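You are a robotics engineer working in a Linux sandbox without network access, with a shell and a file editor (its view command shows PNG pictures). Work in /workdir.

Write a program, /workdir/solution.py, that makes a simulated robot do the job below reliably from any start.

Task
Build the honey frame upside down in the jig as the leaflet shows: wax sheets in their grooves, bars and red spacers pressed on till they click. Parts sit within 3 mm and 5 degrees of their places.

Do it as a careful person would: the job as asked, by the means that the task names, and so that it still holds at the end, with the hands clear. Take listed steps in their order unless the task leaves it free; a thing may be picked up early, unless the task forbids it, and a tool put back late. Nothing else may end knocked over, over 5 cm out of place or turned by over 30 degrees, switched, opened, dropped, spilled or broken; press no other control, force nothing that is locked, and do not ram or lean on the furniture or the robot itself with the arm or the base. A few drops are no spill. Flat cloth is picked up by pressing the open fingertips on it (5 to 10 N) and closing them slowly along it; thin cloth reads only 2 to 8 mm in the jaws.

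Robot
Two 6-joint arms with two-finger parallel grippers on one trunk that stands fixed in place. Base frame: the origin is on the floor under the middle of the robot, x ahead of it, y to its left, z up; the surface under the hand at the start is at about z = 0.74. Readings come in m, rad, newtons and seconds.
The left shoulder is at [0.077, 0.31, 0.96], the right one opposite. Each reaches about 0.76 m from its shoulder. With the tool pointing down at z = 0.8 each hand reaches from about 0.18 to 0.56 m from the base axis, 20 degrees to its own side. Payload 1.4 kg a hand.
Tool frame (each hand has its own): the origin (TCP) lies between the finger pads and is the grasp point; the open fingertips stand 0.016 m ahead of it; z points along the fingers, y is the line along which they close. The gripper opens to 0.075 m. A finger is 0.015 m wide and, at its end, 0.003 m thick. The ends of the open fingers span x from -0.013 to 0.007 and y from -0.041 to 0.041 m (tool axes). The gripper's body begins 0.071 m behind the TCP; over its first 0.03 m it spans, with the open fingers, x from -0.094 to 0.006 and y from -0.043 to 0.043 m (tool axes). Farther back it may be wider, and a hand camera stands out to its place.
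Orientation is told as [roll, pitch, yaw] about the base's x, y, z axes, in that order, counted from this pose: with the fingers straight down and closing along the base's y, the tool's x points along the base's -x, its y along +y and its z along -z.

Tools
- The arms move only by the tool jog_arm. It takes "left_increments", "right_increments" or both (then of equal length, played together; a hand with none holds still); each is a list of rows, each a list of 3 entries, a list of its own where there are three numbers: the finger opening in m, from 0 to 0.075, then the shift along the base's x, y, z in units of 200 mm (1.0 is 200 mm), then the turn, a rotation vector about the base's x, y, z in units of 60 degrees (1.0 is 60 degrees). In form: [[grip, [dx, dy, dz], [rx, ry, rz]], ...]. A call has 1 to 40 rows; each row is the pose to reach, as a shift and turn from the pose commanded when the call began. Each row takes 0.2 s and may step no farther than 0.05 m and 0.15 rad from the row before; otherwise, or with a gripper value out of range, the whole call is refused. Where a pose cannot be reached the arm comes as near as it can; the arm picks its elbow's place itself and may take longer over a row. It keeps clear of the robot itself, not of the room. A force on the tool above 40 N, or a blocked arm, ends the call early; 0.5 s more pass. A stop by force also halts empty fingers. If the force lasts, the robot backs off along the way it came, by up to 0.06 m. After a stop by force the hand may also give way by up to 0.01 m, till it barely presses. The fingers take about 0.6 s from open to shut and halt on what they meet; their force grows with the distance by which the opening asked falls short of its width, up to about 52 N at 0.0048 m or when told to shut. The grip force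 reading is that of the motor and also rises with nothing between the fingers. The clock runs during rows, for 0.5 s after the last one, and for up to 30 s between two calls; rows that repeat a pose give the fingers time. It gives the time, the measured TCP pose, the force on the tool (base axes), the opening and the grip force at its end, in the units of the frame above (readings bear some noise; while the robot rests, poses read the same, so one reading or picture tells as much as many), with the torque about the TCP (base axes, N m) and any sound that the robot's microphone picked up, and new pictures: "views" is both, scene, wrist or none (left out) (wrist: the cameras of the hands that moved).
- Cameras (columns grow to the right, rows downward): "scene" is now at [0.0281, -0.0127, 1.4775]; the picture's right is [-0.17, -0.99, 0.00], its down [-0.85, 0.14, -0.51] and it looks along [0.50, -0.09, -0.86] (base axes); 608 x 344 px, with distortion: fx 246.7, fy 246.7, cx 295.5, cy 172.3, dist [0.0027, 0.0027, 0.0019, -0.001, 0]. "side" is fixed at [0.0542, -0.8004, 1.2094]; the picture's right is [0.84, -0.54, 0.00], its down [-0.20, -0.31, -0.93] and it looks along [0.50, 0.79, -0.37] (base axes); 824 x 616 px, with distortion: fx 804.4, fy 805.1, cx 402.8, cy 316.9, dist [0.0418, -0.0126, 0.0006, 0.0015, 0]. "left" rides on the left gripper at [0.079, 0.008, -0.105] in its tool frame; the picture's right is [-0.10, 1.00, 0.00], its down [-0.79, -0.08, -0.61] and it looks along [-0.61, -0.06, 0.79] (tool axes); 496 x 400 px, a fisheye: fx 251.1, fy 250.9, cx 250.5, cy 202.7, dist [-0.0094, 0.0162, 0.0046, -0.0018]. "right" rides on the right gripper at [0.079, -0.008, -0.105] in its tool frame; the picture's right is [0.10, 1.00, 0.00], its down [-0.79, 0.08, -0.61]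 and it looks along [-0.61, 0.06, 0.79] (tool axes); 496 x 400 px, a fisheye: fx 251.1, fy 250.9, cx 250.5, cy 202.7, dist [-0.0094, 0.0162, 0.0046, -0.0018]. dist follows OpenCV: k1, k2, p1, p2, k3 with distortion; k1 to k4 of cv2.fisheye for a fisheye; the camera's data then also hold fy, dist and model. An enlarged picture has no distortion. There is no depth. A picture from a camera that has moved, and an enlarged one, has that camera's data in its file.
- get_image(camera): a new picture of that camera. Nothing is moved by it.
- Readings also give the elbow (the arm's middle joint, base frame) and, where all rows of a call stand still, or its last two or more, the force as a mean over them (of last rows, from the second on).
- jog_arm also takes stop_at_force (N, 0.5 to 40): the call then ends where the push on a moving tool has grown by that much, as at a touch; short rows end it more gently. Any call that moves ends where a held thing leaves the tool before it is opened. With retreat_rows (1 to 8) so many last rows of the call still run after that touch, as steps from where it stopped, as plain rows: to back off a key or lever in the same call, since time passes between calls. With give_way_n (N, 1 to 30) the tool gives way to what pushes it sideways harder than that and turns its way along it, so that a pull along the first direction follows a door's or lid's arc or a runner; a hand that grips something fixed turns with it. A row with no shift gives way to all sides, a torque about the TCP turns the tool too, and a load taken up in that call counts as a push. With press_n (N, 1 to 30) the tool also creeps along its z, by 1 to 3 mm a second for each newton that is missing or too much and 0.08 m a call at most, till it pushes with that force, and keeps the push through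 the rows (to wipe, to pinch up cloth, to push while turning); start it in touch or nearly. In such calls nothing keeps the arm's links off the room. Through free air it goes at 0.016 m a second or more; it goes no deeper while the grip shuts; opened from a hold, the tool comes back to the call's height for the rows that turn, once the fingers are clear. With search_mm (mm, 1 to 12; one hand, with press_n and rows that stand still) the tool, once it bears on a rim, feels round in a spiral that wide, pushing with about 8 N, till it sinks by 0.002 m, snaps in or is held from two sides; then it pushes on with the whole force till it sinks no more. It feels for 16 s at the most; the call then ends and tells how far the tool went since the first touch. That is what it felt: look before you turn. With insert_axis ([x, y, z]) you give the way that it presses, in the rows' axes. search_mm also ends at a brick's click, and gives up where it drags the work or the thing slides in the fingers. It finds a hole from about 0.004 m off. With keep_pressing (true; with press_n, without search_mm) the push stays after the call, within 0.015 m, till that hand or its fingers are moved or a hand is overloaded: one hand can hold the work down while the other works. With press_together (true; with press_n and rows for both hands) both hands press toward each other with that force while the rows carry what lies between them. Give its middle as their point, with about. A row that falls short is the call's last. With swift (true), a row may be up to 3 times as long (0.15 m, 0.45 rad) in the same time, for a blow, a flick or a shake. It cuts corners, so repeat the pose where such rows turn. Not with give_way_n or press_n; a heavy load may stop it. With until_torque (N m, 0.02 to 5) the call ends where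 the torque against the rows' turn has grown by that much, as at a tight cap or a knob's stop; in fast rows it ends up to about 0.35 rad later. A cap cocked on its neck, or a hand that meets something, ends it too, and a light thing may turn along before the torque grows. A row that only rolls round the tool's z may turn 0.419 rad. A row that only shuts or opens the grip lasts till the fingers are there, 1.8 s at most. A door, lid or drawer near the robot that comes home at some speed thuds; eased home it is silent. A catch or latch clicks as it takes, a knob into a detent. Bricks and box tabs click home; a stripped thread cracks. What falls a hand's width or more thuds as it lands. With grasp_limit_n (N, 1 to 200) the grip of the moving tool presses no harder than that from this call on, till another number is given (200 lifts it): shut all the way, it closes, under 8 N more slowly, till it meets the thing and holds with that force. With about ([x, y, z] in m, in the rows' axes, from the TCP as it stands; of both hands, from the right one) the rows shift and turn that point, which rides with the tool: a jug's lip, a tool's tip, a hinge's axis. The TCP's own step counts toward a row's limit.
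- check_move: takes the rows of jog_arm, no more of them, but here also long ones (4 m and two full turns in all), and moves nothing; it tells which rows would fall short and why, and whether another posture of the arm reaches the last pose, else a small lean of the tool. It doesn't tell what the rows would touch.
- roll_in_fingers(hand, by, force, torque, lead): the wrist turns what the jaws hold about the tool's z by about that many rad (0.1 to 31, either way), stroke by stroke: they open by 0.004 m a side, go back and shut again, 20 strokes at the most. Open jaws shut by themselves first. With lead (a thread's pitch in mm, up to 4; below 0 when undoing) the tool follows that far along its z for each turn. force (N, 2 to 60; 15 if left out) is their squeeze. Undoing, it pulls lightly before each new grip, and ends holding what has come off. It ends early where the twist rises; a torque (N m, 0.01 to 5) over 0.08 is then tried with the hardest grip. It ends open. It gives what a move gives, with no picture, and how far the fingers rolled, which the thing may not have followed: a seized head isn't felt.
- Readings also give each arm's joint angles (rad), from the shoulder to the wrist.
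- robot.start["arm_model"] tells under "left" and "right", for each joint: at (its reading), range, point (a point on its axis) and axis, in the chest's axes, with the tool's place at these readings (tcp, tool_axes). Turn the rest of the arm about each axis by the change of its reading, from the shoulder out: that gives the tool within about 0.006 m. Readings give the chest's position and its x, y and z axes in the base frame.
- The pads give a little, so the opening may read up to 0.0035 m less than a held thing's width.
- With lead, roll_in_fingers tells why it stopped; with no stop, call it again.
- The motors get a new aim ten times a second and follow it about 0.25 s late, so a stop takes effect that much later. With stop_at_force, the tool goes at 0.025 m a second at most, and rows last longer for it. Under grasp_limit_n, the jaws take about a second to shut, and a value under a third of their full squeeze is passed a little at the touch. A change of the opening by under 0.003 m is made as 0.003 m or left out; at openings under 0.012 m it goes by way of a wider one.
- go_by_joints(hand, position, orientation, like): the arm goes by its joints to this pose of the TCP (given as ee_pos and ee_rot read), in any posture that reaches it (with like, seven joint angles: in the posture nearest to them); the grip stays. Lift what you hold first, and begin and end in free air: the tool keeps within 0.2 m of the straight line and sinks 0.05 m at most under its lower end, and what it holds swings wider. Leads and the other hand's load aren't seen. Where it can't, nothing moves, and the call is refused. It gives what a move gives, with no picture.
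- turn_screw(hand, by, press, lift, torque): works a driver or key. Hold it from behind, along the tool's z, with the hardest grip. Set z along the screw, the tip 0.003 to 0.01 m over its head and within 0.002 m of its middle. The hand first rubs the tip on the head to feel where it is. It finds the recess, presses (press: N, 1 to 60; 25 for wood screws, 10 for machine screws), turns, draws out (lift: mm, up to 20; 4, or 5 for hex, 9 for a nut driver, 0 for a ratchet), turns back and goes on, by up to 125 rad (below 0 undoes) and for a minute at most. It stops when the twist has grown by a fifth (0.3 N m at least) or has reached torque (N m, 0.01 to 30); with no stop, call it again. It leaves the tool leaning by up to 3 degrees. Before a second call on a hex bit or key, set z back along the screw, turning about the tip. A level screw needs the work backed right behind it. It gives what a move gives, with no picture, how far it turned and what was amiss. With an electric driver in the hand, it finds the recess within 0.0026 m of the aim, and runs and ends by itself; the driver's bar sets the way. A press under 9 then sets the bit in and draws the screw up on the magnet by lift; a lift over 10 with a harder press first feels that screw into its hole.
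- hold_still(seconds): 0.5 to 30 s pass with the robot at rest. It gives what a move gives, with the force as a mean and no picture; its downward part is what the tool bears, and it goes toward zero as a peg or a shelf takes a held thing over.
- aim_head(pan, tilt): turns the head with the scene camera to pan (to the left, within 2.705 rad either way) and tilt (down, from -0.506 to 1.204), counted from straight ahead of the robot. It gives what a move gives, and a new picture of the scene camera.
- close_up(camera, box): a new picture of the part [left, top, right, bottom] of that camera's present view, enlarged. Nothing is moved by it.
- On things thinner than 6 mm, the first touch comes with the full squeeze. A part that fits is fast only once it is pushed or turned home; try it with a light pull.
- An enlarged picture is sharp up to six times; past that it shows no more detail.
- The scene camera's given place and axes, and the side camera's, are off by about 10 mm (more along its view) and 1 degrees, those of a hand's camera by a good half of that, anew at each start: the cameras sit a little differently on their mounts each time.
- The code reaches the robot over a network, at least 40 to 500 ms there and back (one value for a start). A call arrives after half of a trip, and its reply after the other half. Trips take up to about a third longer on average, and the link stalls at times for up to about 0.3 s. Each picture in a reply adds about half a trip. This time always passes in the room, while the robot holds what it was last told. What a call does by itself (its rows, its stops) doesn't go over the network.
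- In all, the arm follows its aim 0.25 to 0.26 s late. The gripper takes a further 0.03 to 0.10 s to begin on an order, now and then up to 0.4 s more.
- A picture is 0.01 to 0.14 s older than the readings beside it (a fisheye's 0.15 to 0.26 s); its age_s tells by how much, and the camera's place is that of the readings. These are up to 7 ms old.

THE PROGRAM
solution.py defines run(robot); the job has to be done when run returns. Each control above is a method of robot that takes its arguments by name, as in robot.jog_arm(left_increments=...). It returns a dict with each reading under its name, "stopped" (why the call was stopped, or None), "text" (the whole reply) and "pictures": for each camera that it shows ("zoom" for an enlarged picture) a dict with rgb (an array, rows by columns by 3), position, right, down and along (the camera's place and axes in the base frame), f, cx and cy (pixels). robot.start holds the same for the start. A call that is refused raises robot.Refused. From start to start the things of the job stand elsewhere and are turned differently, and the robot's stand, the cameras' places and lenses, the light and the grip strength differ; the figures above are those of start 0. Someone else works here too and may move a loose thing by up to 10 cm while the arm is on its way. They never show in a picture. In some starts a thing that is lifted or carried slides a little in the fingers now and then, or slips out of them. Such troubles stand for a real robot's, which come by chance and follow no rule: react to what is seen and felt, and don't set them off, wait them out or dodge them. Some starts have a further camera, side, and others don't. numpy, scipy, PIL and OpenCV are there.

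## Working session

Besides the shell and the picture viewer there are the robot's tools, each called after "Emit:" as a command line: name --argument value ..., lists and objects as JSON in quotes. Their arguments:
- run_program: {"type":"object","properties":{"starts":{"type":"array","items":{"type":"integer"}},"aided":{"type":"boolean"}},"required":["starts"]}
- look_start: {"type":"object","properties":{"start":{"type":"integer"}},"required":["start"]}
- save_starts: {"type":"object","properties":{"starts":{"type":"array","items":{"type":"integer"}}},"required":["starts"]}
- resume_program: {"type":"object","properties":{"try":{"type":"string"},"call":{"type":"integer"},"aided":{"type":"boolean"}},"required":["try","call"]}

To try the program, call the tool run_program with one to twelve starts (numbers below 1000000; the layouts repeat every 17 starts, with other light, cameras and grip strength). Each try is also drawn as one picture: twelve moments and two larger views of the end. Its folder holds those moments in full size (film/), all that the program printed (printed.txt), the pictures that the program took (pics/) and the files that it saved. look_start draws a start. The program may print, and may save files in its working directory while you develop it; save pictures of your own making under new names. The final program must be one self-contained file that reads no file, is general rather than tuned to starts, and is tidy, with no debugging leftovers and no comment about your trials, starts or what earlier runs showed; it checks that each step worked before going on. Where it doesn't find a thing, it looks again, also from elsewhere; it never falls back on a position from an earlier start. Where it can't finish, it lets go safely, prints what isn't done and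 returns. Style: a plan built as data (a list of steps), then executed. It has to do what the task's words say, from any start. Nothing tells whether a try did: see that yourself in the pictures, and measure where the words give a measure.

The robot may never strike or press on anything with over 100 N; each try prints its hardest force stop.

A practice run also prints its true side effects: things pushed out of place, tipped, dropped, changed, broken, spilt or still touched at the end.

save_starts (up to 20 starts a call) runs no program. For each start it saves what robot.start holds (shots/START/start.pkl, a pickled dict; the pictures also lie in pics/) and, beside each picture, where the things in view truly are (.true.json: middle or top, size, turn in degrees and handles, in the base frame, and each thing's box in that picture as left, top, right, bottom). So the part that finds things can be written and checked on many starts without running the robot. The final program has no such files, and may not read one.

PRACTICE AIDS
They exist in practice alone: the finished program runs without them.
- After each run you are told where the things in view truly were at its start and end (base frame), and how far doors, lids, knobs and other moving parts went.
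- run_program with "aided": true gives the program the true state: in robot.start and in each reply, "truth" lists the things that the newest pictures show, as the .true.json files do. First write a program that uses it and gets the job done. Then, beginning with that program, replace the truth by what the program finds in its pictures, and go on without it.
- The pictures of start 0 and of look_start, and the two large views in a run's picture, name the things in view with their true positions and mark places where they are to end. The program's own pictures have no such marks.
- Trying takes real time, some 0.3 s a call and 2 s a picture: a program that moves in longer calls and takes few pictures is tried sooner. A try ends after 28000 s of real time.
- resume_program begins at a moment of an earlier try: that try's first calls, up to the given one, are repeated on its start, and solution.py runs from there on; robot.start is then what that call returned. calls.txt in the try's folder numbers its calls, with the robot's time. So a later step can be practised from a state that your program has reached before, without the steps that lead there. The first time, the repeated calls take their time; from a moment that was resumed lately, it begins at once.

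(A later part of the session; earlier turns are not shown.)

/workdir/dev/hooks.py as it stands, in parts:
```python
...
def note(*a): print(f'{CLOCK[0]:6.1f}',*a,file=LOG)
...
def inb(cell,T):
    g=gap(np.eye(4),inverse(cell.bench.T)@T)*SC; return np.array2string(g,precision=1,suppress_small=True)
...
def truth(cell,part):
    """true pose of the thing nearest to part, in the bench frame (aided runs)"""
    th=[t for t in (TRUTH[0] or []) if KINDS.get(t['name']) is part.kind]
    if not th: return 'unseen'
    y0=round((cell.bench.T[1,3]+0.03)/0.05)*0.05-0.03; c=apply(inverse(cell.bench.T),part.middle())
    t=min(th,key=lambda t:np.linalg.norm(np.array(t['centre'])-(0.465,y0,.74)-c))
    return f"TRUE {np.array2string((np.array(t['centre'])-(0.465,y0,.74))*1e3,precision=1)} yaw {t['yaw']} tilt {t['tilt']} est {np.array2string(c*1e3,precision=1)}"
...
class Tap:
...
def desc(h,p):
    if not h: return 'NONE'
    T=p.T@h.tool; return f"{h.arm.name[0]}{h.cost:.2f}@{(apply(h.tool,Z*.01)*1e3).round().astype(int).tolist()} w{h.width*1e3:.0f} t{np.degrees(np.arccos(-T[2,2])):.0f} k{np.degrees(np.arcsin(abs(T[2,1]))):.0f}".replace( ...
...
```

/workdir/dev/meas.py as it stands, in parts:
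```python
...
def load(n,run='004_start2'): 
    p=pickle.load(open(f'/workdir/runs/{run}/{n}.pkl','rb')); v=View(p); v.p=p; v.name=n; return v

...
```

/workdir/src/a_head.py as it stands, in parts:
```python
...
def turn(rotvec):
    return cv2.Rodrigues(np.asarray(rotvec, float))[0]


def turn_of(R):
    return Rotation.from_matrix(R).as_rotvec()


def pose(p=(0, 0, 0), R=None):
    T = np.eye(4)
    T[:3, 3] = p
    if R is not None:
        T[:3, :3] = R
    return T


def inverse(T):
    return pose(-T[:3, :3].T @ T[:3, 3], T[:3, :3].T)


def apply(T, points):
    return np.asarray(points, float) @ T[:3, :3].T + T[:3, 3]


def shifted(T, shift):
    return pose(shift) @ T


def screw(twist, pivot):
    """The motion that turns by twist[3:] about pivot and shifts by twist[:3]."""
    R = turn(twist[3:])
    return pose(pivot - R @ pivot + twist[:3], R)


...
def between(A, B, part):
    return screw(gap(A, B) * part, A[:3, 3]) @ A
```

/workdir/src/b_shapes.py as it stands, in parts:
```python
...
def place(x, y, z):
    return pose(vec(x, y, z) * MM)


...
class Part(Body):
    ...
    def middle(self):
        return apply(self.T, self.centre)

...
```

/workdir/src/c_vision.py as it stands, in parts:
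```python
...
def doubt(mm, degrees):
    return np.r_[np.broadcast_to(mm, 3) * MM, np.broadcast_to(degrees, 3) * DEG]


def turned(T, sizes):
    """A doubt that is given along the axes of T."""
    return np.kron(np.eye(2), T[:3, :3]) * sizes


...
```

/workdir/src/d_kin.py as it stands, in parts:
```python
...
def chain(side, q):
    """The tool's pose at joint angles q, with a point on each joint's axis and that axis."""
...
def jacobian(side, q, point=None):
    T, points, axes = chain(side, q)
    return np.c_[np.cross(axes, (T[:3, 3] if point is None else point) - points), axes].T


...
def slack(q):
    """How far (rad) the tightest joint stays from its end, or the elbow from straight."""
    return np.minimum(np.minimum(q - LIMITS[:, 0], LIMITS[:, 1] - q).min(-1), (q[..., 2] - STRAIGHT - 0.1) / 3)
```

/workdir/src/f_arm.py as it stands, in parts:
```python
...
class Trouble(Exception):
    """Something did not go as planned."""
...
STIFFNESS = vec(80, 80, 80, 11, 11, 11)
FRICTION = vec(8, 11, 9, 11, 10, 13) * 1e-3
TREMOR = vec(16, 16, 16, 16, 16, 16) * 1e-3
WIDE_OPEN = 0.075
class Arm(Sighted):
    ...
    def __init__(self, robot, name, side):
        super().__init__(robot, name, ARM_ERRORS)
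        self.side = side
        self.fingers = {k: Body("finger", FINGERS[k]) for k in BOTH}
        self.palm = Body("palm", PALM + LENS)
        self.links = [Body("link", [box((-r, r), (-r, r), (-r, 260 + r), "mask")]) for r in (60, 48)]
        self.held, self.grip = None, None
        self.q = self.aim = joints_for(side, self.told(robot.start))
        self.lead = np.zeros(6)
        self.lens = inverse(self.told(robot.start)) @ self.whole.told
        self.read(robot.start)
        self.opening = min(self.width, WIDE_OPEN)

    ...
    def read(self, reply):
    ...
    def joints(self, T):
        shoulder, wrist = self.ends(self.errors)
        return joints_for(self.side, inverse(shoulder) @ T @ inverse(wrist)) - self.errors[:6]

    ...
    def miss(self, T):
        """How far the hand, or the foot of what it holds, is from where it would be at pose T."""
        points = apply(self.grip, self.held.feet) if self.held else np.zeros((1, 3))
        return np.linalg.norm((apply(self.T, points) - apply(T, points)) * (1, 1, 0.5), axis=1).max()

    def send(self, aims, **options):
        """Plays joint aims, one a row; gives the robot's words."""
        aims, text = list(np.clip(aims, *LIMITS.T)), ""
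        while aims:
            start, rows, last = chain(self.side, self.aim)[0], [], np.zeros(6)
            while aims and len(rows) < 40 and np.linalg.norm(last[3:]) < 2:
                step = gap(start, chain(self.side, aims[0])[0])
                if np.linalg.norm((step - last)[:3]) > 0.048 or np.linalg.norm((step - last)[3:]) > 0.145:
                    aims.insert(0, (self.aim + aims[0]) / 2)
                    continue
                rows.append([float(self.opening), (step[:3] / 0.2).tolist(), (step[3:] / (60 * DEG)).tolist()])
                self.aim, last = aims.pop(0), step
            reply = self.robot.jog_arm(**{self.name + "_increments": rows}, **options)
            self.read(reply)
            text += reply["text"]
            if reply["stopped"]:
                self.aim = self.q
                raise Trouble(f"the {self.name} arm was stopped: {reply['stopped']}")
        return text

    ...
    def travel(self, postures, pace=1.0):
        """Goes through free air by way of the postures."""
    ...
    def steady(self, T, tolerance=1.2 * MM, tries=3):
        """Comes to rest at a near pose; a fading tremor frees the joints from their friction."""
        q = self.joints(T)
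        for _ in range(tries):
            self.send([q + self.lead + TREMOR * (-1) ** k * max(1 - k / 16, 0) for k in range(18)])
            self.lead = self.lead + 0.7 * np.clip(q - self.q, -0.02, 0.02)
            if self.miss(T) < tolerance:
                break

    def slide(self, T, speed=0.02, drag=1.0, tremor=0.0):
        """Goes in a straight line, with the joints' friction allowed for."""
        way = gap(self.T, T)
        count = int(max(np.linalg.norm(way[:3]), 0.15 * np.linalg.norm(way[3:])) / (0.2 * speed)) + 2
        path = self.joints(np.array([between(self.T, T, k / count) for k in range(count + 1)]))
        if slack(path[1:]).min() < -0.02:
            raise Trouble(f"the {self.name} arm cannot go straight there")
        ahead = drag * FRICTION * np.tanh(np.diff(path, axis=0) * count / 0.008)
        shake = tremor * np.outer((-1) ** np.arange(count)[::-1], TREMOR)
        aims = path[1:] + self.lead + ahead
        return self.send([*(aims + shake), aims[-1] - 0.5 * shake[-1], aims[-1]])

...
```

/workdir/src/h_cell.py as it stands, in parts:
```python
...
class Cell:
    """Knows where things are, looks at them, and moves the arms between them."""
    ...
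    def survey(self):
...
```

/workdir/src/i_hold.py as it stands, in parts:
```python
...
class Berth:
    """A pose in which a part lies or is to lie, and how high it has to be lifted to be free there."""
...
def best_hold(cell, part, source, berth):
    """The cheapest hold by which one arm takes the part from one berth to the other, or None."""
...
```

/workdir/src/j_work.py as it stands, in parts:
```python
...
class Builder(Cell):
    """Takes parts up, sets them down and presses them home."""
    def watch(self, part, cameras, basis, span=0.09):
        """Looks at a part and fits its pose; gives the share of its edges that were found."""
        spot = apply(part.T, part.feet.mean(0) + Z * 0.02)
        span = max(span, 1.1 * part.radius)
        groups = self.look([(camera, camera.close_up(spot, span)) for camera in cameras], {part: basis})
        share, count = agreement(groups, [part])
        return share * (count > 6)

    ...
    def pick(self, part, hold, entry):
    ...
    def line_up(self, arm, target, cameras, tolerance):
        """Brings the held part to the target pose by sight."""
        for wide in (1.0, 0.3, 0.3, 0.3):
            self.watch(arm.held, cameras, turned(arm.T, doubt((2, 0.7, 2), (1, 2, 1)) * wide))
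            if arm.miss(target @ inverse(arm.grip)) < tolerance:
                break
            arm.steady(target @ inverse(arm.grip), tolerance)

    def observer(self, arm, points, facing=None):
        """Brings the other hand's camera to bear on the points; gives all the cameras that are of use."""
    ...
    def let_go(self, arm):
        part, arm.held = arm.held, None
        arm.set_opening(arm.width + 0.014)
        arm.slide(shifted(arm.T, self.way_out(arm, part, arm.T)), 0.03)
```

Emit:
run_program --starts '[2,5]'

```text
start 2: the program ran to its end; ended at 73 s after 82 calls; force stops 0; side effects: none; picture: runs/015_start2/film.png
truly, at the start (base frame, m): grooved top bar middle [0.555, 0.039, 0.748], turned -86.0 degrees; wax foundation sheet middle [0.451, -0.335, 0.804], turned -90.0 degrees; wax foundation sheet middle [0.509, -0.335, 0.804], turned -90.0 degrees; side bar middle [0.54, 0.405, 0.816], turned -90.0 degrees; side bar middle [0.54, 0.355, 0.816], turned -90.0 degrees; side bar middle [0.54, 0.305, 0.816], turned -90.0 degrees; thin bottom bar middle [0.605, 0.02, 0.755], turned -90.0 degrees; frame spacer middle [0.388, 0.475, 0.747], turned 145.0 degrees; frame spacer middle [0.301, 0.296, 0.747], turned -119.0 degrees
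truly, at the end (base frame, m): grooved top bar middle [0.555, 0.039, 0.748], turned -86.0 degrees; wax foundation sheet middle [0.451, -0.335, 0.804], turned -90.0 degrees; wax foundation sheet middle [0.509, -0.335, 0.804], turned -90.0 degrees; side bar middle [0.54, 0.405, 0.816], turned -90.0 degrees; side bar middle [0.54, 0.355, 0.816], turned -90.0 degrees; side bar middle [0.54, 0.305, 0.816], turned -90.0 degrees; thin bottom bar middle [0.605, 0.02, 0.755], turned -90.0 degrees; frame spacer middle [0.388, 0.475, 0.747], turned 145.0 degrees; frame spacer middle [0.301, 0.296, 0.747], turned -119.0 degrees; honey frame leaflet middle [0.785, 0.03, 0.873], turned -80.0 degrees

start 5: the program ran to its end; ended at 105 s after 82 calls; force stops 0; side effects: none; picture: runs/015_start5/film.png
truly, at the start (base frame, m): grooved top bar middle [0.548, 0.095, 0.748], turned -88.0 degrees; wax foundation sheet middle [0.451, -0.285, 0.804], turned -90.0 degrees; wax foundation sheet middle [0.509, -0.285, 0.804], turned -90.0 degrees; side bar middle [0.54, 0.455, 0.816], turned -90.0 degrees; side bar middle [0.54, 0.405, 0.816], turned -90.0 degrees; side bar middle [0.54, 0.355, 0.816], turned -90.0 degrees; thin bottom bar middle [0.609, 0.058, 0.755], turned -91.0 degrees; frame spacer middle [0.449, 0.403, 0.747], turned -82.0 degrees; frame spacer middle [0.397, 0.252, 0.747], turned -130.0 degrees; mini feeder lid middle [0.29, -0.795, 0.753], turned -90.0 degrees
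truly, at the end (base frame, m): grooved top bar middle [0.548, 0.095, 0.748], turned -88.0 degrees; wax foundation sheet middle [0.451, -0.285, 0.804], turned -90.0 degrees; wax foundation sheet middle [0.509, -0.285, 0.804], turned -90.0 degrees; side bar middle [0.54, 0.455, 0.816], turned -90.0 degrees; side bar middle [0.54, 0.405, 0.816], turned -90.0 degrees; side bar middle [0.54, 0.355, 0.816], turned -90.0 degrees; thin bottom bar middle [0.609, 0.058, 0.755], turned -91.0 degrees; frame spacer middle [0.449, 0.403, 0.747], turned -82.0 degrees; frame spacer middle [0.397, 0.252, 0.747], turned -130.0 degrees; honey frame leaflet middle [0.768, 0.022, 0.873], turned -101.0 degrees; mini feeder lid middle [0.29, -0.795, 0.753], turned -90.0 degrees
```

```bash
cd /workdir; python - <<'E'
import numpy as np, cv2
W=np.full((2*260,6*230,3),255,np.uint8)
for r,s in enumerate((2,5)):
    d=np.load(f'runs/015_start{s}/steps.npy'); a=(d[:,:6]-d[0,:6])*1e3; q=(d[:,6:12]-d[0,:6])*1e3
    for j in range(6):
        P=lambda x,y:(int(j*230+115+x*3.2),int(r*260+130-y*3.2))
        cv2.line(W,P(-33,-33),P(33,33),(200,200,200))
        for i in range(len(a)):
            cv2.circle(W,P(a[i,j],q[i,j]),2,(0,0,255) if i<22 else (255,0,0) if i<68 else (0,150,0),-1)
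    np.set_printoptions(precision=1,suppress=True,linewidth=200)
    print((a-q)[[0,8,12,15,18,19,20,21,45,50,55,58,59,60,61,62,63,67,74,76,78,80,81]].T)
cv2.imwrite('/tmp/o.png',W)
E
```

```text
[[ -3.1   2.3   5.    3.4   3.1   4.6   5.8   4.8  -4.8  -3.5  -2.6  -3.4  -4.5  -4.5  -5.5  -3.   -2.5  -2.2   7.5   6.1   9.1   5.3   6.4]
 [ 11.   11.6  15.5  12.4  16.   16.2  17.   15.9 -16.  -15.4 -16.4 -21.1 -19.8 -20.8 -21.3 -20.9 -21.6 -19.8   4.6   3.9   7.7   9.2  12.2]
 [ -5.7   0.4  -4.1   0.1  -8.1  -5.7  -4.1  -3.7  -6.8  -5.2  -1.4   0.1  -3.3   2.1   2.3  -0.    1.   -1.5   9.6  13.5  10.1   9.8   3.4]
 [ -5.4   2.3   8.    6.6   7.7   7.8   9.8  10.9  -2.5  -5.7  -3.3  -6.9  -5.6  -7.5  -6.9  -7.4 -10.5  -6.9   3.4  -2.4   1.7   1.7   6.6]
 [  0.6   5.9   3.    4.4   6.3   5.8   4.2   7.   -8.9  -5.8  -8.3  -8.6  -5.6  -7.1  -5.3  -7.7  -6.   -5.2   4.7   4.5   2.9   5.7   3.5]
 [  2.    5.3   3.    4.9   5.5   7.    3.9   2.9  -6.9  -7.   -7.8  -7.5  -2.8  -5.9  -5.1  -6.7  -5.5  -4.    6.5   4.9   1.8   6.    5.2]]
[[ -3.1   3.3   0.1   4.    0.6   0.2   2.5   2.5  -5.5  -3.2  -2.4  -2.   -2.1  -2.6  -1.7  -0.4  -1.8  -0.9   5.8   2.8   4.7   6.6   3.1]
 [  8.5  11.7  16.7  11.6  13.8  15.9  16.9  10.2 -15.4 -19.3 -20.9 -17.5 -19.6 -19.  -21.9 -19.3 -20.9 -20.3   8.1  10.6   7.3   9.   11. ]
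 [  0.2   5.3  -6.1  -1.2   1.2   0.6   1.1   3.3  -6.1  -1.2  -0.5  -6.4  -1.6   1.    1.6   4.4   2.5   4.    3.4   8.7  10.3  10.8   5.8]
 [-15.4   3.3   7.7   3.7   3.7   6.8   8.8   2.7  -4.   -6.6  -6.6  -2.2  -5.1  -6.1  -8.4  -8.2  -9.2  -9.4   4.1   5.5  -3.2   0.8   3.3]
 [ -3.3   4.4   8.6   4.1   4.8   6.2   3.5   5.4  -4.8  -9.  -11.1  -6.5 -10.6  -8.5  -9.5 -10.7 -13.  -12.4   4.5   9.    4.2   4.9   7. ]
 [  6.9   6.2   8.8   4.4   6.8   8.3   9.    5.3  -3.3  -4.3  -5.9  -2.2  -6.1  -4.9  -4.9  -2.8  -6.2  -5.3   6.3   8.    7.1   2.9   3.6]]
```

View /tmp/o.png

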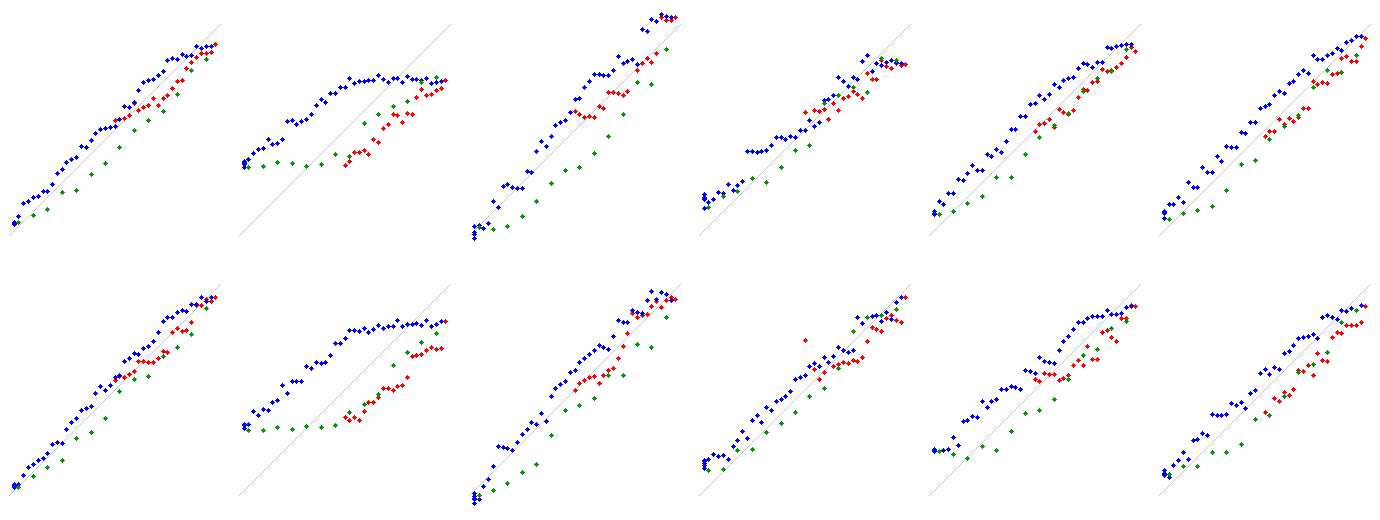

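```bash
cd /workdir; python - <<'E'
exec(open('dev/lib.py').read())
d=np.load('runs/015_start2/steps.npy'); np.set_printoptions(precision=2,suppress=True,linewidth=200)
for i in range(58,70):
    T=chain(1,d[i,6:12])[0]; print((T[:3,3]*1e3),turn_of(T[:3,:3]@DOWN)*1e3,d[i,15:]*1e3, d[i,6:12]*1e3)
s=pickle.load(open('shots/2/start.pkl','rb')); print({k:v for k,v in s.items() if k not in('pictures','text')}); print({k:v for k,v in s['pictures']['left'].items() if k!='rgb'})
E
```

```text
[423.9  65.  908.6] [-116.91 -330.94 -633.77] [ 569.  492.    0. 1491.  815. 1541.  -66.] [-568.33  493.66  -81.73 -755.67  -30.87  -66.53]
[423.8  64.3 909.3] [-121.32 -333.88 -640.9 ] [ 569.  490.    0. 1491.  813. 1536.  -72.] [-568.7   490.93  -79.82 -758.5   -35.39  -72.67]
[425.   62.7 911.5] [-123.57 -340.63 -640.66] [ 571.  490.    0. 1484.  815. 1536.  -72.] [-570.16  490.41  -86.72 -758.11  -35.39  -71.12]
[425.5  61.6 912.5] [-127.63 -344.69 -643.81] [ 571.  489.    0. 1482.  812. 1532.  -73.] [-570.66  489.38  -88.35 -760.22  -38.62  -73.34]
[424.7  60.2 913.1] [-128.05 -346.76 -647.52] [ 574.  487.    0. 1482.  812. 1532.  -73.] [-574.66  487.48  -87.55 -761.18  -37.76  -73.27]
[424.3  58.9 914.1] [-131.51 -347.81 -652.75] [ 576.  485.    0. 1482.  812. 1529.  -77.] [-576.72  486.73  -90.1  -759.61  -40.95  -75.98]
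[424.3  58.8 914.3] [-131.84 -348.78 -652.72] [ 576.  485.    0. 1482.  812. 1529.  -77.] [-576.89  485.9   -89.49 -760.41  -40.97  -75.79]
[424.3  58.7 914.4] [-131.84 -348.78 -652.72] [ 576.  485.    0. 1482.  812. 1529.  -77.] [-577.09  486.05  -90.11 -759.94  -40.9   -75.61]
[424.4  58.6 914.6] [-132.2  -348.68 -654.7 ] [ 576.  485.    0. 1480.  812. 1529.  -77.] [-577.07  486.52  -91.63 -758.82  -41.61  -77.49]
[424.4  58.6 914.3] [-132.86 -350.61 -654.62] [ 578.  485.    0. 1480.  812. 1529.  -77.] [-577.    484.87  -87.6  -763.19  -41.79  -77.5 ]
[424.5  58.7 914.4] [-132.86 -350.61 -654.62] [ 578.  485.    0. 1480.  810. 1529.  -77.] [-576.67  484.93  -88.09 -762.74  -41.91  -77.81]
[424.5  59.9 914.4] [-131.15 -347.9  -650.78] [ 574.  485.    0. 1482.  813. 1531.  -77.] [-574.54  485.03  -88.76 -759.25  -41.01  -76.14]
{'stopped': None, 'clock': 0.0, 'left_ee_pos': [0.2412, 0.489, 0.9959], 'left_ee_rot': [0.014, -0.007, 0.003], 'left_wrist_force': [-0.7, 0.1, 1.3], 'left_ft_torque': [0.01, -0.02, 0.0], 'left_gripper_width': 0.0749, 'left_grip_force': 0.1, 'left_joint angles': [-0.695, 0.07, 0.0, 1.688, 1.368, 1.578, -0.691], 'left_elbow': [0.09, 0.3252, 1.223], 'right_ee_pos': [0.2811, -0.4347, 0.9621], 'right_ee_rot': [-0.016, 0.005, -0.005], 'right_wrist_force': [-0.2, -0.5, 0.4], 'right_ft_torque': [-0.02, -0.02, -0.03], 'right_gripper_width': 0.0749, 'right_grip_force': 0.0, 'right_joint angles': [-0.463, 0.096, 0.0, 1.796, 1.246, 1.588, -0.457], 'right_elbow': [0.1011, -0.3201, 1.2229], 'chest position': [-0.0002, -0.0001, 0.96], 'chest axes': [[1.0, 0.0, 0.0], [0.0, 1.0, 0.0], [0.0, 0.0, 1.0]], 'head pan, tilt': [0.178, 1.058], 'arm_model': {'left': {'at': [-0.69412, 0.07016, 0.0, 1.68826, 1.36816, 1.57743, -0.69063], 'range': [[-2.58309, 3.01942], [-1.53589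, 2.05949], [0.0, 0.0], [0.03491, 3.05433], [-1.53589, 1.53589], [0.03491, 3.10669], [-2.05949, 2.05949]], 'point': [[0.06, 0.3, -0.0409], [0.0754, 0.3128, 0.0], [0.0754, 0.3128, 0.0], [0.0896, 0.3246, 0.2633], [0.2833, 0.4857, 0.2766], [0.3144, 0.5117, 0.2032], [0.2843, 0.487, 0.1673]], 'axis': [[0.0, 0.0, -1.0], [-0.6396, 0.7687, 0.0], [0.0, 0.0, 0.0], [-0.6396, 0.7687, 0.0], [-0.6396, 0.7687, 0.0], [0.7686, 0.6396, 0.015], [-0.0072, -0.0147, 0.9999]], 'slides': [False, False, False, False, False, False, False], 'tcp': [0.2413, 0.4888, 0.036], 'tool_axes': [[-1.0, -0.0035, -0.0073], [-0.0036, 0.9999, 0.0147], [0.0072, 0.0147, -0.9999]]}, 'right': {'at': [-0.46216, 0.09669, 0.0, 1.79629, 1.24634, 1.58738, -0.45693], 'range': [[-2.58309, 3.01942], [-1.53589, 2.05949], [0.0, 0.0], [0.03491, 3.05433], [-1.53589, 1.53589], [0.03491, 3.10669], [-2.05949, 2.05949]], 'point': [[0.06, -0.3, -0.0409], [0.0779, -0.3089, 0.0], [0.0779, -0.3089, 0.0], [0.1007, -0.3203, 0.2628], [0.3258, -0.4323, 0.2421], [0.3612, -0.45, 0.1682], [0.3257, -0.433, 0.1328]], 'axis': [[0.0, 0.0, 1.0], [0.4458, 0.8951, 0.0], [0.0, 0.0, 0.0], [0.4458, 0.8951, 0.0], [0.4458, 0.8951, 0.0], [-0.8951, 0.4458, -0.0023], [-0.0054, -0.0159, -0.9999]], 'slides': [False, False, False, False, False, False, False], 'tcp': [0.281, -0.4348, 0.0021], 'tool_axes': [[-1.0, 0.0052, 0.0053], [0.0051, 0.9999, -0.0159], [-0.0054, -0.0159, -0.9999]]}}}
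{'position': array([0.16, 0.49, 1.1 ]), 'right': array([0.09, 1.  , 0.02]), 'down': array([ 0.78, -0.08,  0.62]), 'along': array([ 0.62, -0.05, -0.79]), 'f': 251.1, 'cx': 250.5, 'cy': 202.7, 'fy': 250.9, 'dist': array([-0.01,  0.02,  0.  , -0.  ]), 'model': 'fisheye', 'age_s': 0.169}
```

```bash
cd /workdir; python - <<'E'
exec(open('dev/lib.py').read())
from scipy.optimize import least_squares
np.set_printoptions(precision=2,suppress=True,linewidth=200)
for s in (2,5):
    d=np.load(f'runs/015_start{s}/steps.npy'); aim=d[:,:6]; P=np.array([chain(1,q)[0][:3,3] for q in d[:,6:12]])
    jr=d[:,15:]; qr=np.c_[-jr[:,0],jr[:,1],jr[:,3]-np.pi/2,jr[:,4]-np.pi/2,jr[:,5]-np.pi/2,jr[:,6]]
    Pr=np.array([chain(1,q)[0][:3,3] for q in qr]); print('pos - fk(joints)',(P-Pr).mean(0)*1e3,(P-Pr).std(0)*1e3)
    print('q ik - read',(d[:,6:12]-qr).mean(0)*1e3,(d[:,6:12]-qr).std(0)*1e3)
    for name,idx in(('up',range(12,22)),('down',range(48,64))):
        idx=list(idx); print(name,'lag',(aim-qr)[idx].mean(0)*1e3,'sd',(aim-qr)[idx].std(0)*1e3)
        E=P-np.array([chain(1,q)[0][:3,3] for q in aim]); print('  cart',E[idx].mean(0)*1e3,'sd',E[idx].std(0)*1e3,'step sd',np.diff(E[idx],axis=0).std(0)*1e3)
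    print(((aim-qr)*1e3)[44:68].T.round(1))
    print((E*1e3)[44:68].T.round(1))
E
```

```text
pos - fk(joints) [ 0.11 -0.06 -0.34] [0.27 0.29 0.3 ]
q ik - read [-0.04  0.73  0.3  -1.09  0.14  0.03] [0.69 0.83 1.24 1.04 0.83 0.94]
up lag [ 3.97 15.53 -1.45  5.64  5.49  4.26] sd [0.71 1.8  3.39 2.83 1.42 1.63]
  cart [ 0.66 -3.09  5.37] sd [0.59 0.5  0.64] step sd [0.82 0.6  1.02]
down lag [ -3.62 -17.79  -1.55  -8.06  -6.22  -5.36] sd [0.86 2.01 2.84 2.18 1.62 1.47]
  cart [-1.21  3.65 -8.37] sd [0.62 0.41 0.72] step sd [0.69 0.6  0.77]
[[ -2.7  -4.2  -5.7  -3.2  -3.7  -5.2  -2.7  -4.2  -3.7  -4.2  -3.7  -3.2  -1.7  -3.2  -2.7  -4.2  -3.7  -5.2  -3.7  -3.2  -3.2  -3.2  -3.2  -1.2]
 [-12.4 -15.9 -13.4 -16.9 -15.4 -16.9 -14.4 -15.9 -17.4 -16.9 -18.4 -14.9 -16.4 -17.9 -19.4 -18.9 -20.4 -20.9 -20.4 -19.9 -19.9 -19.9 -19.9 -19.9]
 [ -6.8  -8.3  -5.8  -5.3  -3.8  -5.3  -6.8   0.7   1.2   0.7  -0.8  -2.3  -3.8  -5.3  -1.8  -3.3   2.2   2.7   1.2  -0.3  -0.3  -0.3   1.7   1.7]
 [ -1.8  -3.3  -4.8  -6.3  -7.8  -7.3  -5.8  -8.3  -9.8 -10.3 -11.8  -4.3  -5.8  -5.3  -6.8  -6.3  -9.8  -8.3  -9.8 -11.3 -11.3 -11.3 -11.3 -11.3]
 [ -6.7  -8.2  -5.7  -7.2  -5.7  -3.2  -4.7  -6.2  -7.7  -4.2  -5.7  -7.2  -8.7  -6.2  -9.7  -6.2  -7.7  -5.2  -6.7  -5.2  -5.2  -5.2  -5.2  -5.2]
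 [ -4.   -5.5  -4.   -6.5  -5.   -4.5  -8.   -4.5  -6.   -3.5  -5.   -6.5  -3.   -6.5  -8.   -3.5  -5.   -5.5  -7.   -4.5  -4.5  -4.5  -4.5  -4.5]]
[[-1.1 -1.4 -1.7 -1.8 -1.9 -2.2 -2.  -0.8 -1.2 -1.2 -1.8 -0.5 -1.4 -1.4 -0.8 -1.2 -0.2  0.  -1.  -1.6 -1.6 -1.6 -1.5 -1.5]
 [ 3.5  4.6  4.4  4.3  3.9  4.4  3.8  3.5  4.3  3.4  4.1  2.9  3.2  3.6  3.6  4.   3.6  3.6  3.4  3.2  3.1  3.   2.9  2.9]
 [-7.4 -8.4 -8.  -8.6 -8.1 -8.3 -7.9 -6.9 -7.7 -7.8 -8.9 -7.3 -8.3 -9.  -9.  -9.5 -8.4 -8.6 -9.1 -9.3 -9.1 -9.  -8.8 -9.1]]
pos - fk(joints) [ 0.09 -0.02 -0.31] [0.29 0.24 0.36]
q ik - read [ 0.1   0.56  0.38 -0.96 -0.11 -0.08] [0.69 0.9  1.25 1.16 1.05 0.92]
up lag [ 1.77 13.63 -1.05  3.84  6.09  7.06] sd [1.15 2.26 2.09 1.9  1.97 1.85]
  cart [ 0.95 -2.1   5.08] sd [0.94 0.55 0.97] step sd [0.73 0.65 1.11]
down lag [ -1.99 -17.73  -1.48  -6.56 -10.28  -5.05] sd [1.29 1.59 2.36 1.68 1.76 1.56]
  cart [-0.97  3.42 -8.33] sd [0.5  0.43 0.68] step sd [0.6  0.55 0.99]
[[ -2.7  -6.2  -3.7  -2.2  -3.7  -5.2  -2.7  -2.2  -2.7  -0.2  -1.7  -2.2  -1.7  -1.2  -0.7  -2.2  -2.7  -2.2   0.3  -1.2  -1.2  -1.2  -1.2  -1.2]
 [-16.4 -13.9 -13.4 -14.9 -16.4 -16.9 -18.4 -15.9 -15.4 -16.9 -15.4 -18.9 -16.4 -17.9 -17.4 -18.9 -19.4 -20.9 -18.4 -19.9 -19.9 -19.9 -19.9 -17.9]
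 [ -6.8  -6.3  -5.8  -2.3   0.2  -1.3  -1.8  -1.3  -2.8  -4.3  -1.8  -3.3  -3.8  -3.3  -4.8  -3.3   2.2   0.7   3.2   1.7   1.7   1.7   1.7   3.7]
 [ -6.8  -3.3  -4.8  -6.3  -3.8  -5.3  -6.8  -7.3  -8.8  -6.3  -4.8  -6.3  -5.8  -7.3  -3.8  -5.3  -6.8  -9.3  -7.8  -9.3  -9.3  -9.3  -9.3  -9.3]
 [ -7.7  -4.2  -7.7  -9.2  -8.7 -10.2  -8.7  -8.2  -9.7 -13.2  -8.7 -10.2 -11.7 -13.2  -7.7  -9.2  -9.7 -11.2 -12.7 -12.2 -12.2 -12.2 -12.2 -12.2]
 [ -2.   -3.5   0.   -3.5  -5.   -4.5  -3.   -4.5  -6.   -8.5  -5.   -6.5  -5.   -6.5  -2.   -5.5  -4.   -5.5  -3.   -6.5  -6.5  -6.5  -6.5  -6.5]]
[[-2.4 -1.6 -1.5 -1.8 -0.3 -0.7 -1.1 -0.7 -1.6 -2.  -0.6 -0.9 -1.2 -1.6 -1.6 -0.9 -0.4 -1.  -0.3 -0.5 -0.5 -0.5 -0.5 -0.4]
 [ 4.4  4.5  4.6  3.8  3.4  4.2  3.9  3.8  3.8  3.3  2.8  3.7  3.4  3.7  3.3  3.4  3.1  3.1  2.4  3.5  3.3  3.2  3.1  2.9]
 [-8.8 -8.  -7.8 -8.  -7.1 -8.  -8.4 -7.7 -8.3 -8.9 -7.6 -9.  -8.3 -9.3 -9.2 -8.9 -7.9 -9.1 -7.2 -8.5 -8.3 -8.1 -7.9 -7.8]]
```

```bash
cd /workdir; cat > solution.py <<'E'
exec(open('/workdir/dev/lib.py').read()); exec(open('/workdir/dev/hooks.py').read())
def run(robot):
    c=Cell(robot); c.backdrop=[]; a=c.arms[0]; out=[]; rng=np.random.default_rng(1)
    Ts=[pose((0.3,0.3,0.98),DOWN),pose((0.42,0.1,0.96),turn(Z*-0.6)@turn(Y*-0.3)@DOWN),pose((0.46,-0.05,0.96),turn(Z*-0.7)@turn(Y*-0.8)@turn(Z*-0.6)@DOWN),
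        pose((0.58,0.25,0.97),turn(Y*-0.6)@turn(Z*1.3)@DOWN),pose((0.46,-0.2,0.96),turn(Z*-0.9)@turn(Y*-1.35)@DOWN)]
    f0=vec(4,14,6,6,7,6)*1e-3
    for ip,T in enumerate(Ts):
        q0=a.joints(T); note(ip,slack(q0)); a.travel([q0])
        for method in range(5):
            a.lead=np.zeros(6); d=np.array([1,1,1,-1,1,1])*(1 if method!=3 else -1)
            for k in range(7):
                q=q0+rng.normal(size=6)*0.004
                if method==0: aims=[q+a.lead+TREMOR*(-1)**i*max(1-i/16,0) for i in range(18)]
                if method==1: aims=[q+a.lead+vec(12,34,18,18,18,18)*1e-3*(-1)**i*max(1-i/16,0) for i in range(18)]
                if method in(2,3): aims=[q+a.lead-d*(f0+0.006)]*3+[q+a.lead+d*f0*x for x in(0.3,0.7,1,1)]
                if method==4: aims=[q+a.lead+vec(9,26,14,14,14,14)*1e-3*(-1)**(i//2)*max(1-(i//2)/8,0) for i in range(18)]
                a.send(aims); out.append(np.r_[ip,method,k,q,a.q,a.aim,a.force]); a.lead=a.lead+max(1/(k+1),0.4)*(q-a.q)
    np.save('steps.npy',np.array(out))
E
```

```text
(no output)
```

Emit:
run_program --starts '[2,5]'

```text
start 2: the program ran to its end; ended at 616 s after 182 calls; force stops 0; side effects: none; picture: runs/016_start2/film.png
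truly, at the start (base frame, m): grooved top bar middle [0.555, 0.039, 0.748], turned -86.0 degrees; wax foundation sheet middle [0.451, -0.335, 0.804], turned -90.0 degrees; wax foundation sheet middle [0.509, -0.335, 0.804], turned -90.0 degrees; side bar middle [0.54, 0.405, 0.816], turned -90.0 degrees; side bar middle [0.54, 0.355, 0.816], turned -90.0 degrees; side bar middle [0.54, 0.305, 0.816], turned -90.0 degrees; thin bottom bar middle [0.605, 0.02, 0.755], turned -90.0 degrees; frame spacer middle [0.388, 0.475, 0.747], turned 145.0 degrees; frame spacer middle [0.301, 0.296, 0.747], turned -119.0 degrees
truly, at the end (base frame, m): grooved top bar middle [0.555, 0.039, 0.748], turned -86.0 degrees; wax foundation sheet middle [0.451, -0.335, 0.804], turned -90.0 degrees; wax foundation sheet middle [0.509, -0.335, 0.804], turned -90.0 degrees; side bar middle [0.54, 0.405, 0.816], turned -90.0 degrees; side bar middle [0.54, 0.355, 0.816], turned -90.0 degrees; side bar middle [0.54, 0.305, 0.816], turned -90.0 degrees; thin bottom bar middle [0.605, 0.02, 0.755], turned -90.0 degrees; frame spacer middle [0.388, 0.475, 0.747], turned 145.0 degrees; frame spacer middle [0.301, 0.296, 0.747], turned -119.0 degrees; honey frame leaflet middle [0.785, 0.03, 0.873], turned -80.0 degrees; frame pins tin middle [0.82, -0.38, 0.762], turned -102.0 degrees

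start 5: the program ran to its end; ended at 685 s after 182 calls; force stops 0; side effects: none; picture: runs/016_start5/film.png
truly, at the start (base frame, m): grooved top bar middle [0.548, 0.095, 0.748], turned -88.0 degrees; wax foundation sheet middle [0.451, -0.285, 0.804], turned -90.0 degrees; wax foundation sheet middle [0.509, -0.285, 0.804], turned -90.0 degrees; side bar middle [0.54, 0.455, 0.816], turned -90.0 degrees; side bar middle [0.54, 0.405, 0.816], turned -90.0 degrees; side bar middle [0.54, 0.355, 0.816], turned -90.0 degrees; thin bottom bar middle [0.609, 0.058, 0.755], turned -91.0 degrees; frame spacer middle [0.449, 0.403, 0.747], turned -82.0 degrees; frame spacer middle [0.397, 0.252, 0.747], turned -130.0 degrees; mini feeder lid middle [0.29, -0.795, 0.753], turned -90.0 degrees
truly, at the end (base frame, m): grooved top bar middle [0.548, 0.095, 0.748], turned -88.0 degrees; wax foundation sheet middle [0.451, -0.285, 0.804], turned -90.0 degrees; wax foundation sheet middle [0.509, -0.285, 0.804], turned -90.0 degrees; side bar middle [0.54, 0.455, 0.816], turned -90.0 degrees; side bar middle [0.54, 0.405, 0.816], turned -90.0 degrees; side bar middle [0.54, 0.355, 0.816], turned -90.0 degrees; thin bottom bar middle [0.609, 0.058, 0.755], turned -91.0 degrees; frame spacer middle [0.449, 0.403, 0.747], turned -82.0 degrees; frame spacer middle [0.397, 0.252, 0.747], turned -130.0 degrees; honey frame leaflet middle [0.768, 0.022, 0.873], turned -101.0 degrees; frame pins tin middle [0.82, -0.33, 0.762], turned -102.0 degrees; mini feeder lid middle [0.29, -0.795, 0.753], turned -90.0 degrees
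```

```bash
cd /workdir; cat > dev/an_steps.py <<'E'
exec(open('dev/lib.py').read())
np.set_printoptions(precision=1,suppress=True,linewidth=200)
D=[np.load(f) for f in sorted(glob.glob(f'runs/{sys.argv[1]}_*/steps.npy'))]; d=np.vstack(D)
tip=lambda q:apply(chain(1,q)[0],(0,0,0.07))
E=np.array([tip(r[9:15])-tip(r[3:9]) for r in d])*1e3; Q=(d[:,9:15]-d[:,3:9])*1e3
for m in np.unique(d[:,1]):
    s=(d[:,1]==m); print('method',m,'first',np.sqrt((E[s&(d[:,2]==0)]**2).mean(0)),'second',np.sqrt((E[s&(d[:,2]==1)]**2).mean(0)),'later',np.sqrt((E[s&(d[:,2]>1)]**2).mean(0)),'joints',np.sqrt((Q[s&(d[:,2]>1)]**2).mean(0)))
for d in D:
  for ip in range(5):
    L=[((d[:,15:21]-d[:,9:15])[(d[:,0]==ip)&(d[:,1]==m)]).mean(0)*1e3 for m in (1,2,3)]
    print(ip,'tremor lead',L[0],'mid',(L[1]+L[2])/2,'half',(L[1]-L[2])/2*[1,1,1,-1,1,1])
E
python dev/an_steps.py 016
```

```text
method 0.0 first [0.6 0.7 0.9] second [0.7 0.7 3.8] later [0.7 0.5 1.7] joints [1.3 2.7 3.  2.6 1.8 1.5]
method 1.0 first [0.6 0.7 2.2] second [0.8 0.9 1.3] later [0.7 0.6 1.4] joints [1.3 2.1 3.5 2.7 1.6 1.8]
method 2.0 first [0.7 0.7 2.5] second [0.7 1.  3.4] later [0.7 0.8 2.1] joints [1.4 3.2 3.9 3.3 2.6 2.4]
method 3.0 first [1.8 0.5 3.8] second [1.1 0.9 1.9] later [0.7 0.6 2.3] joints [1.4 3.8 4.  3.9 2.5 2.3]
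method 4.0 first [0.8 0.6 2.4] second [0.4 0.7 1.3] later [0.8 0.7 1.6] joints [1.4 2.7 3.7 3.2 1.9 1.9]
0 tremor lead [ 1.3 -1.  -0.5 -0.7 -1.1 -1.7] mid [ 1.8 -0.8 -0.7 -1.3  0.3 -1.6] half [ 3.2 10.7  6.6  5.3  5.9  5.7]
1 tremor lead [ 0.9 -3.1  3.8 -2.9 -1.2 -0.5] mid [ 1.3 -2.3  0.1 -0.9 -1.1 -1.2] half [ 3.7 14.9  4.8  2.6  5.7  6.1]
2 tremor lead [-0.1 -2.4 -2.6  0.8  0.  -0.4] mid [ 1.3 -4.  -0.8 -0.  -0.7 -1.5] half [ 3.2 14.8  6.   2.8  7.   6. ]
3 tremor lead [ 2.3 -2.  -3.8  0.4 -3.1 -1.4] mid [ 1.8 -4.8  0.2 -0.1 -1.8 -1. ] half [ 4.1 15.7  3.   2.2  4.4  5.2]
4 tremor lead [ 0.2 -5.1  0.8  1.  -0.9 -0.1] mid [ 0.3 -8.3  0.7  1.7 -1.5 -0.7] half [ 3.6 13.3  8.3  3.8  5.8  5.3]
0 tremor lead [ 0.  -1.5  0.3 -1.2 -0.   0.1] mid [ 0.6 -2.2 -1.6 -0.6 -0.3 -0.2] half [ 2.9 10.4  6.9  4.7  6.2  6. ]
1 tremor lead [ 0.6 -2.   0.4 -1.6  0.5  0.6] mid [-0.5 -3.  -0.9 -0.8  0.4 -0.8] half [ 2.7 15.3  4.5  1.9  7.1  6.6]
2 tremor lead [-0.2 -1.3 -2.1 -2.1  2.3 -0.3] mid [-0.3 -1.9 -1.1 -1.4  2.2 -0.5] half [ 3.4 14.8  4.8  1.7  6.5  6.5]
3 tremor lead [-0.1 -0.  -5.6  2.5  0.  -1. ] mid [ 0.2 -1.2 -2.4  0.5 -0.2 -0.4] half [ 3.7 13.9  6.2  2.   7.2  5.2]
4 tremor lead [-0.2 -3.1 -3.9  0.6  1.9 -1.1] mid [-1.3 -3.3 -4.3  1.8  2.3 -1.3] half [ 3.6 12.7  7.9  4.1  6.2  6.2]
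```

```bash
cd /workdir; python - <<'E'
import re
s=open('src/f_arm.py').read()
s=s.replace("FRICTION = vec(8, 11, 9, 11, 10, 13) * 1e-3","FRICTION = vec(3.5, 14, 6, 4, 6.5, 6) * 1e-3").replace("TREMOR = vec(16, 16, 16, 16, 16, 16) * 1e-3","TREMOR = vec(11, 26, 17, 16, 16, 16) * 1e-3")
s=s.replace("(1, 1, 0.5), axis=1)","(1, 1, 0.3), axis=1)").replace("self.lead + 0.7 * np.clip(q - self.q, -0.02, 0.02)","self.lead + 0.4 * np.clip(q - self.q, -0.015, 0.015)")
i=s.index("    def slide(")
s=s[:i]+'''    def slide(self, T, speed=0.02, tremor=0.0, force=(0, 0, 0), point=None, linger=2):
        """Goes in a straight line and adds a force at point, which the soft joints make by aiming beyond it."""
        way = gap(self.T, T)
        count = int(max(np.linalg.norm(way[:3]), 0.15 * np.linalg.norm(way[3:])) / (0.2 * speed)) + 2
        path = self.joints(np.array([between(self.T, T, k / count) for k in range(count + 1)]))
        if slack(path[1:]).min() < -0.02:
            raise Trouble(f"the {self.name} arm cannot go straight there")
        before, self.strain = self.strain, jacobian(self.side, path[-1] + self.errors[:6], point)[:3].T @ force / STIFFNESS
        linger += int(np.abs(self.strain - before).max() / 0.03)
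        drag = FRICTION * np.tanh(np.diff(path, axis=0) * count / 0.008) * (1 - 0.5 * min(tremor, 1))
        aims = np.pad(path[1:] + self.lead + drag, ((0, linger), (0, 0)), mode="edge")
        left = np.arange(len(aims))[::-1, None]
        aims += self.strain + (before - self.strain) * np.maximum(left - 2, 0) / max(len(aims) - 2, 1)
        return self.send(aims + tremor * TREMOR * (-1) ** left * np.minimum(left / 3, 1))
'''
s=s.replace("self.lead = np.zeros(6)\n","self.lead, self.strain = np.zeros(6), np.zeros(6)\n")
s=s.replace("                self.aim = self.q\n","                self.aim, self.strain = self.q, np.zeros(6)\n")
open('src/f_arm.py','w').write(s)
E
cat > solution.py <<'E'
exec(open('/workdir/dev/lib.py').read()); exec(open('/workdir/dev/hooks.py').read())
def run(robot):
    c=Builder(Tap(robot)); c.survey()
    top=[p for p in c.parts if p.kind is TOP][0]
    B=Berth(c.bench.T@place(0,0,20),0.01,True)
    h=best_hold(c,top,Berth(top.T,0.01),B); note(desc(h,top)); arm=h.arm
    c.pick(top,h,0.02); note(truth(c,top))
    above=shifted(h.end,Z*0.025)
    c.go(arm,above@inverse(arm.grip))
    cams=c.observer(arm,apply(h.end,[(0,y,0.01) for y in (-0.1,0.1,0.2*-arm.side)]))
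    c.line_up(arm,shifted(h.end,Z*0.014),cams,1.5*MM); note(truth(c,top))
    arm.slide(h.end@inverse(arm.grip),0.01,tremor=0.7,force=-2*Z,point=top.middle(),linger=6)
    c.let_go(arm)
    c.watch(top,cams,doubt(1,0.3)); note(truth(c,top)); top.seated=True
    for y in (0,173.75):
        p=min([p for p in c.parts if p.kind is SIDE and not p.seated],key=lambda p:p.T[1,3])
        B=Berth(pose(top.T[:3,3]+c.bench.T[:3,1]*y*MM,c.bench.T[:3,:3]),0.016,True)
        h=best_hold(c,p,Berth(p.T,0.025),B); note(desc(h,p)); arm=h.arm
        c.pick(p,h,0.025); note(truth(c,p))
        wall=-c.bench.T[:3,1]
        lean=screw(np.r_[0,0,0,np.cross(Z,wall)*4*DEG],h.end[:3,3]+wall*0.0045)@h.end
        c.go(arm,shifted(lean,Z*0.03)@inverse(arm.grip))
        cams=c.observer(arm,apply(h.end,[(0,0,0.02)]),X)
        c.line_up(arm,shifted(lean,Z*0.021-wall*0.003),cams,1.2*MM); note(truth(c,p))
        def mv(T,**k):
            t=arm.slide(T@inverse(arm.grip),0.006,point=T[:3,3],**k); note('   foot',inb(c,p.T)); return t
        mv(shifted(lean,Z*0.014-wall*0.003),tremor=0.5)
        mv(shifted(lean,Z*0.012),tremor=0.7,force=wall*0.7-Z*1.0,linger=6)
        c.watch(p,cams,turned(arm.T,doubt(0.5,0.5))); note(truth(c,p))
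        mv(shifted(h.end,Z*0.008),tremor=0.7,force=wall*0.3-Z*2.0,linger=4)
        mv(shifted(h.end,Z*0.003),tremor=0.7,force=-Z*2.0,linger=4)
        c.watch(p,cams,turned(arm.T,doubt(0.5,0.5))); note(truth(c,p))
        if (inverse(h.end)@p.T)[2,3]>0.008: return
        for F in (2,5,10,15,20,25):
            t=mv(h.end,force=-F*Z,tremor=0.5,linger=3)
            if 'click' in t: break
        c.watch(p,cams,turned(arm.T,doubt(1,1))); note(truth(c,p))
        arm.slide(arm.T,linger=4)
        c.let_go(arm)
        c.watch(p,cams,doubt(1,1)); note(truth(c,p)); p.seated=True
E
```

```text
(no output)
```

Emit:
run_program --starts '[2]' --aided true

```text
start 2: the program ran to its end; ended at 286 s after 168 calls; force stops 0; side effects: none; picture: runs/017_start2/film.png
truly, at the start (base frame, m): grooved top bar middle [0.555, 0.039, 0.748], turned -86.0 degrees; wax foundation sheet middle [0.451, -0.335, 0.804], turned -90.0 degrees; wax foundation sheet middle [0.509, -0.335, 0.804], turned -90.0 degrees; side bar middle [0.54, 0.405, 0.816], turned -90.0 degrees; side bar middle [0.54, 0.355, 0.816], turned -90.0 degrees; side bar middle [0.54, 0.305, 0.816], turned -90.0 degrees; thin bottom bar middle [0.605, 0.02, 0.755], turned -90.0 degrees; frame spacer middle [0.388, 0.475, 0.747], turned 145.0 degrees; frame spacer middle [0.301, 0.296, 0.747], turned -119.0 degrees
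truly, at the end (base frame, m): grooved top bar middle [0.465, 0.02, 0.768], turned -90.0 degrees; wax foundation sheet middle [0.451, -0.335, 0.804], turned -90.0 degrees; wax foundation sheet middle [0.509, -0.335, 0.804], turned -90.0 degrees; side bar middle [0.54, 0.405, 0.816], turned -90.0 degrees; side bar middle [0.464, 0.193, 0.83], turned -89.0 degrees; side bar middle [0.465, 0.02, 0.83], turned 90.0 degrees; thin bottom bar middle [0.605, 0.02, 0.755], turned -90.0 degrees; frame spacer middle [0.388, 0.475, 0.747], turned 145.0 degrees; frame spacer middle [0.301, 0.296, 0.747], turned -119.0 degrees; honey frame leaflet middle [0.785, 0.03, 0.873], turned -80.0 degrees
```

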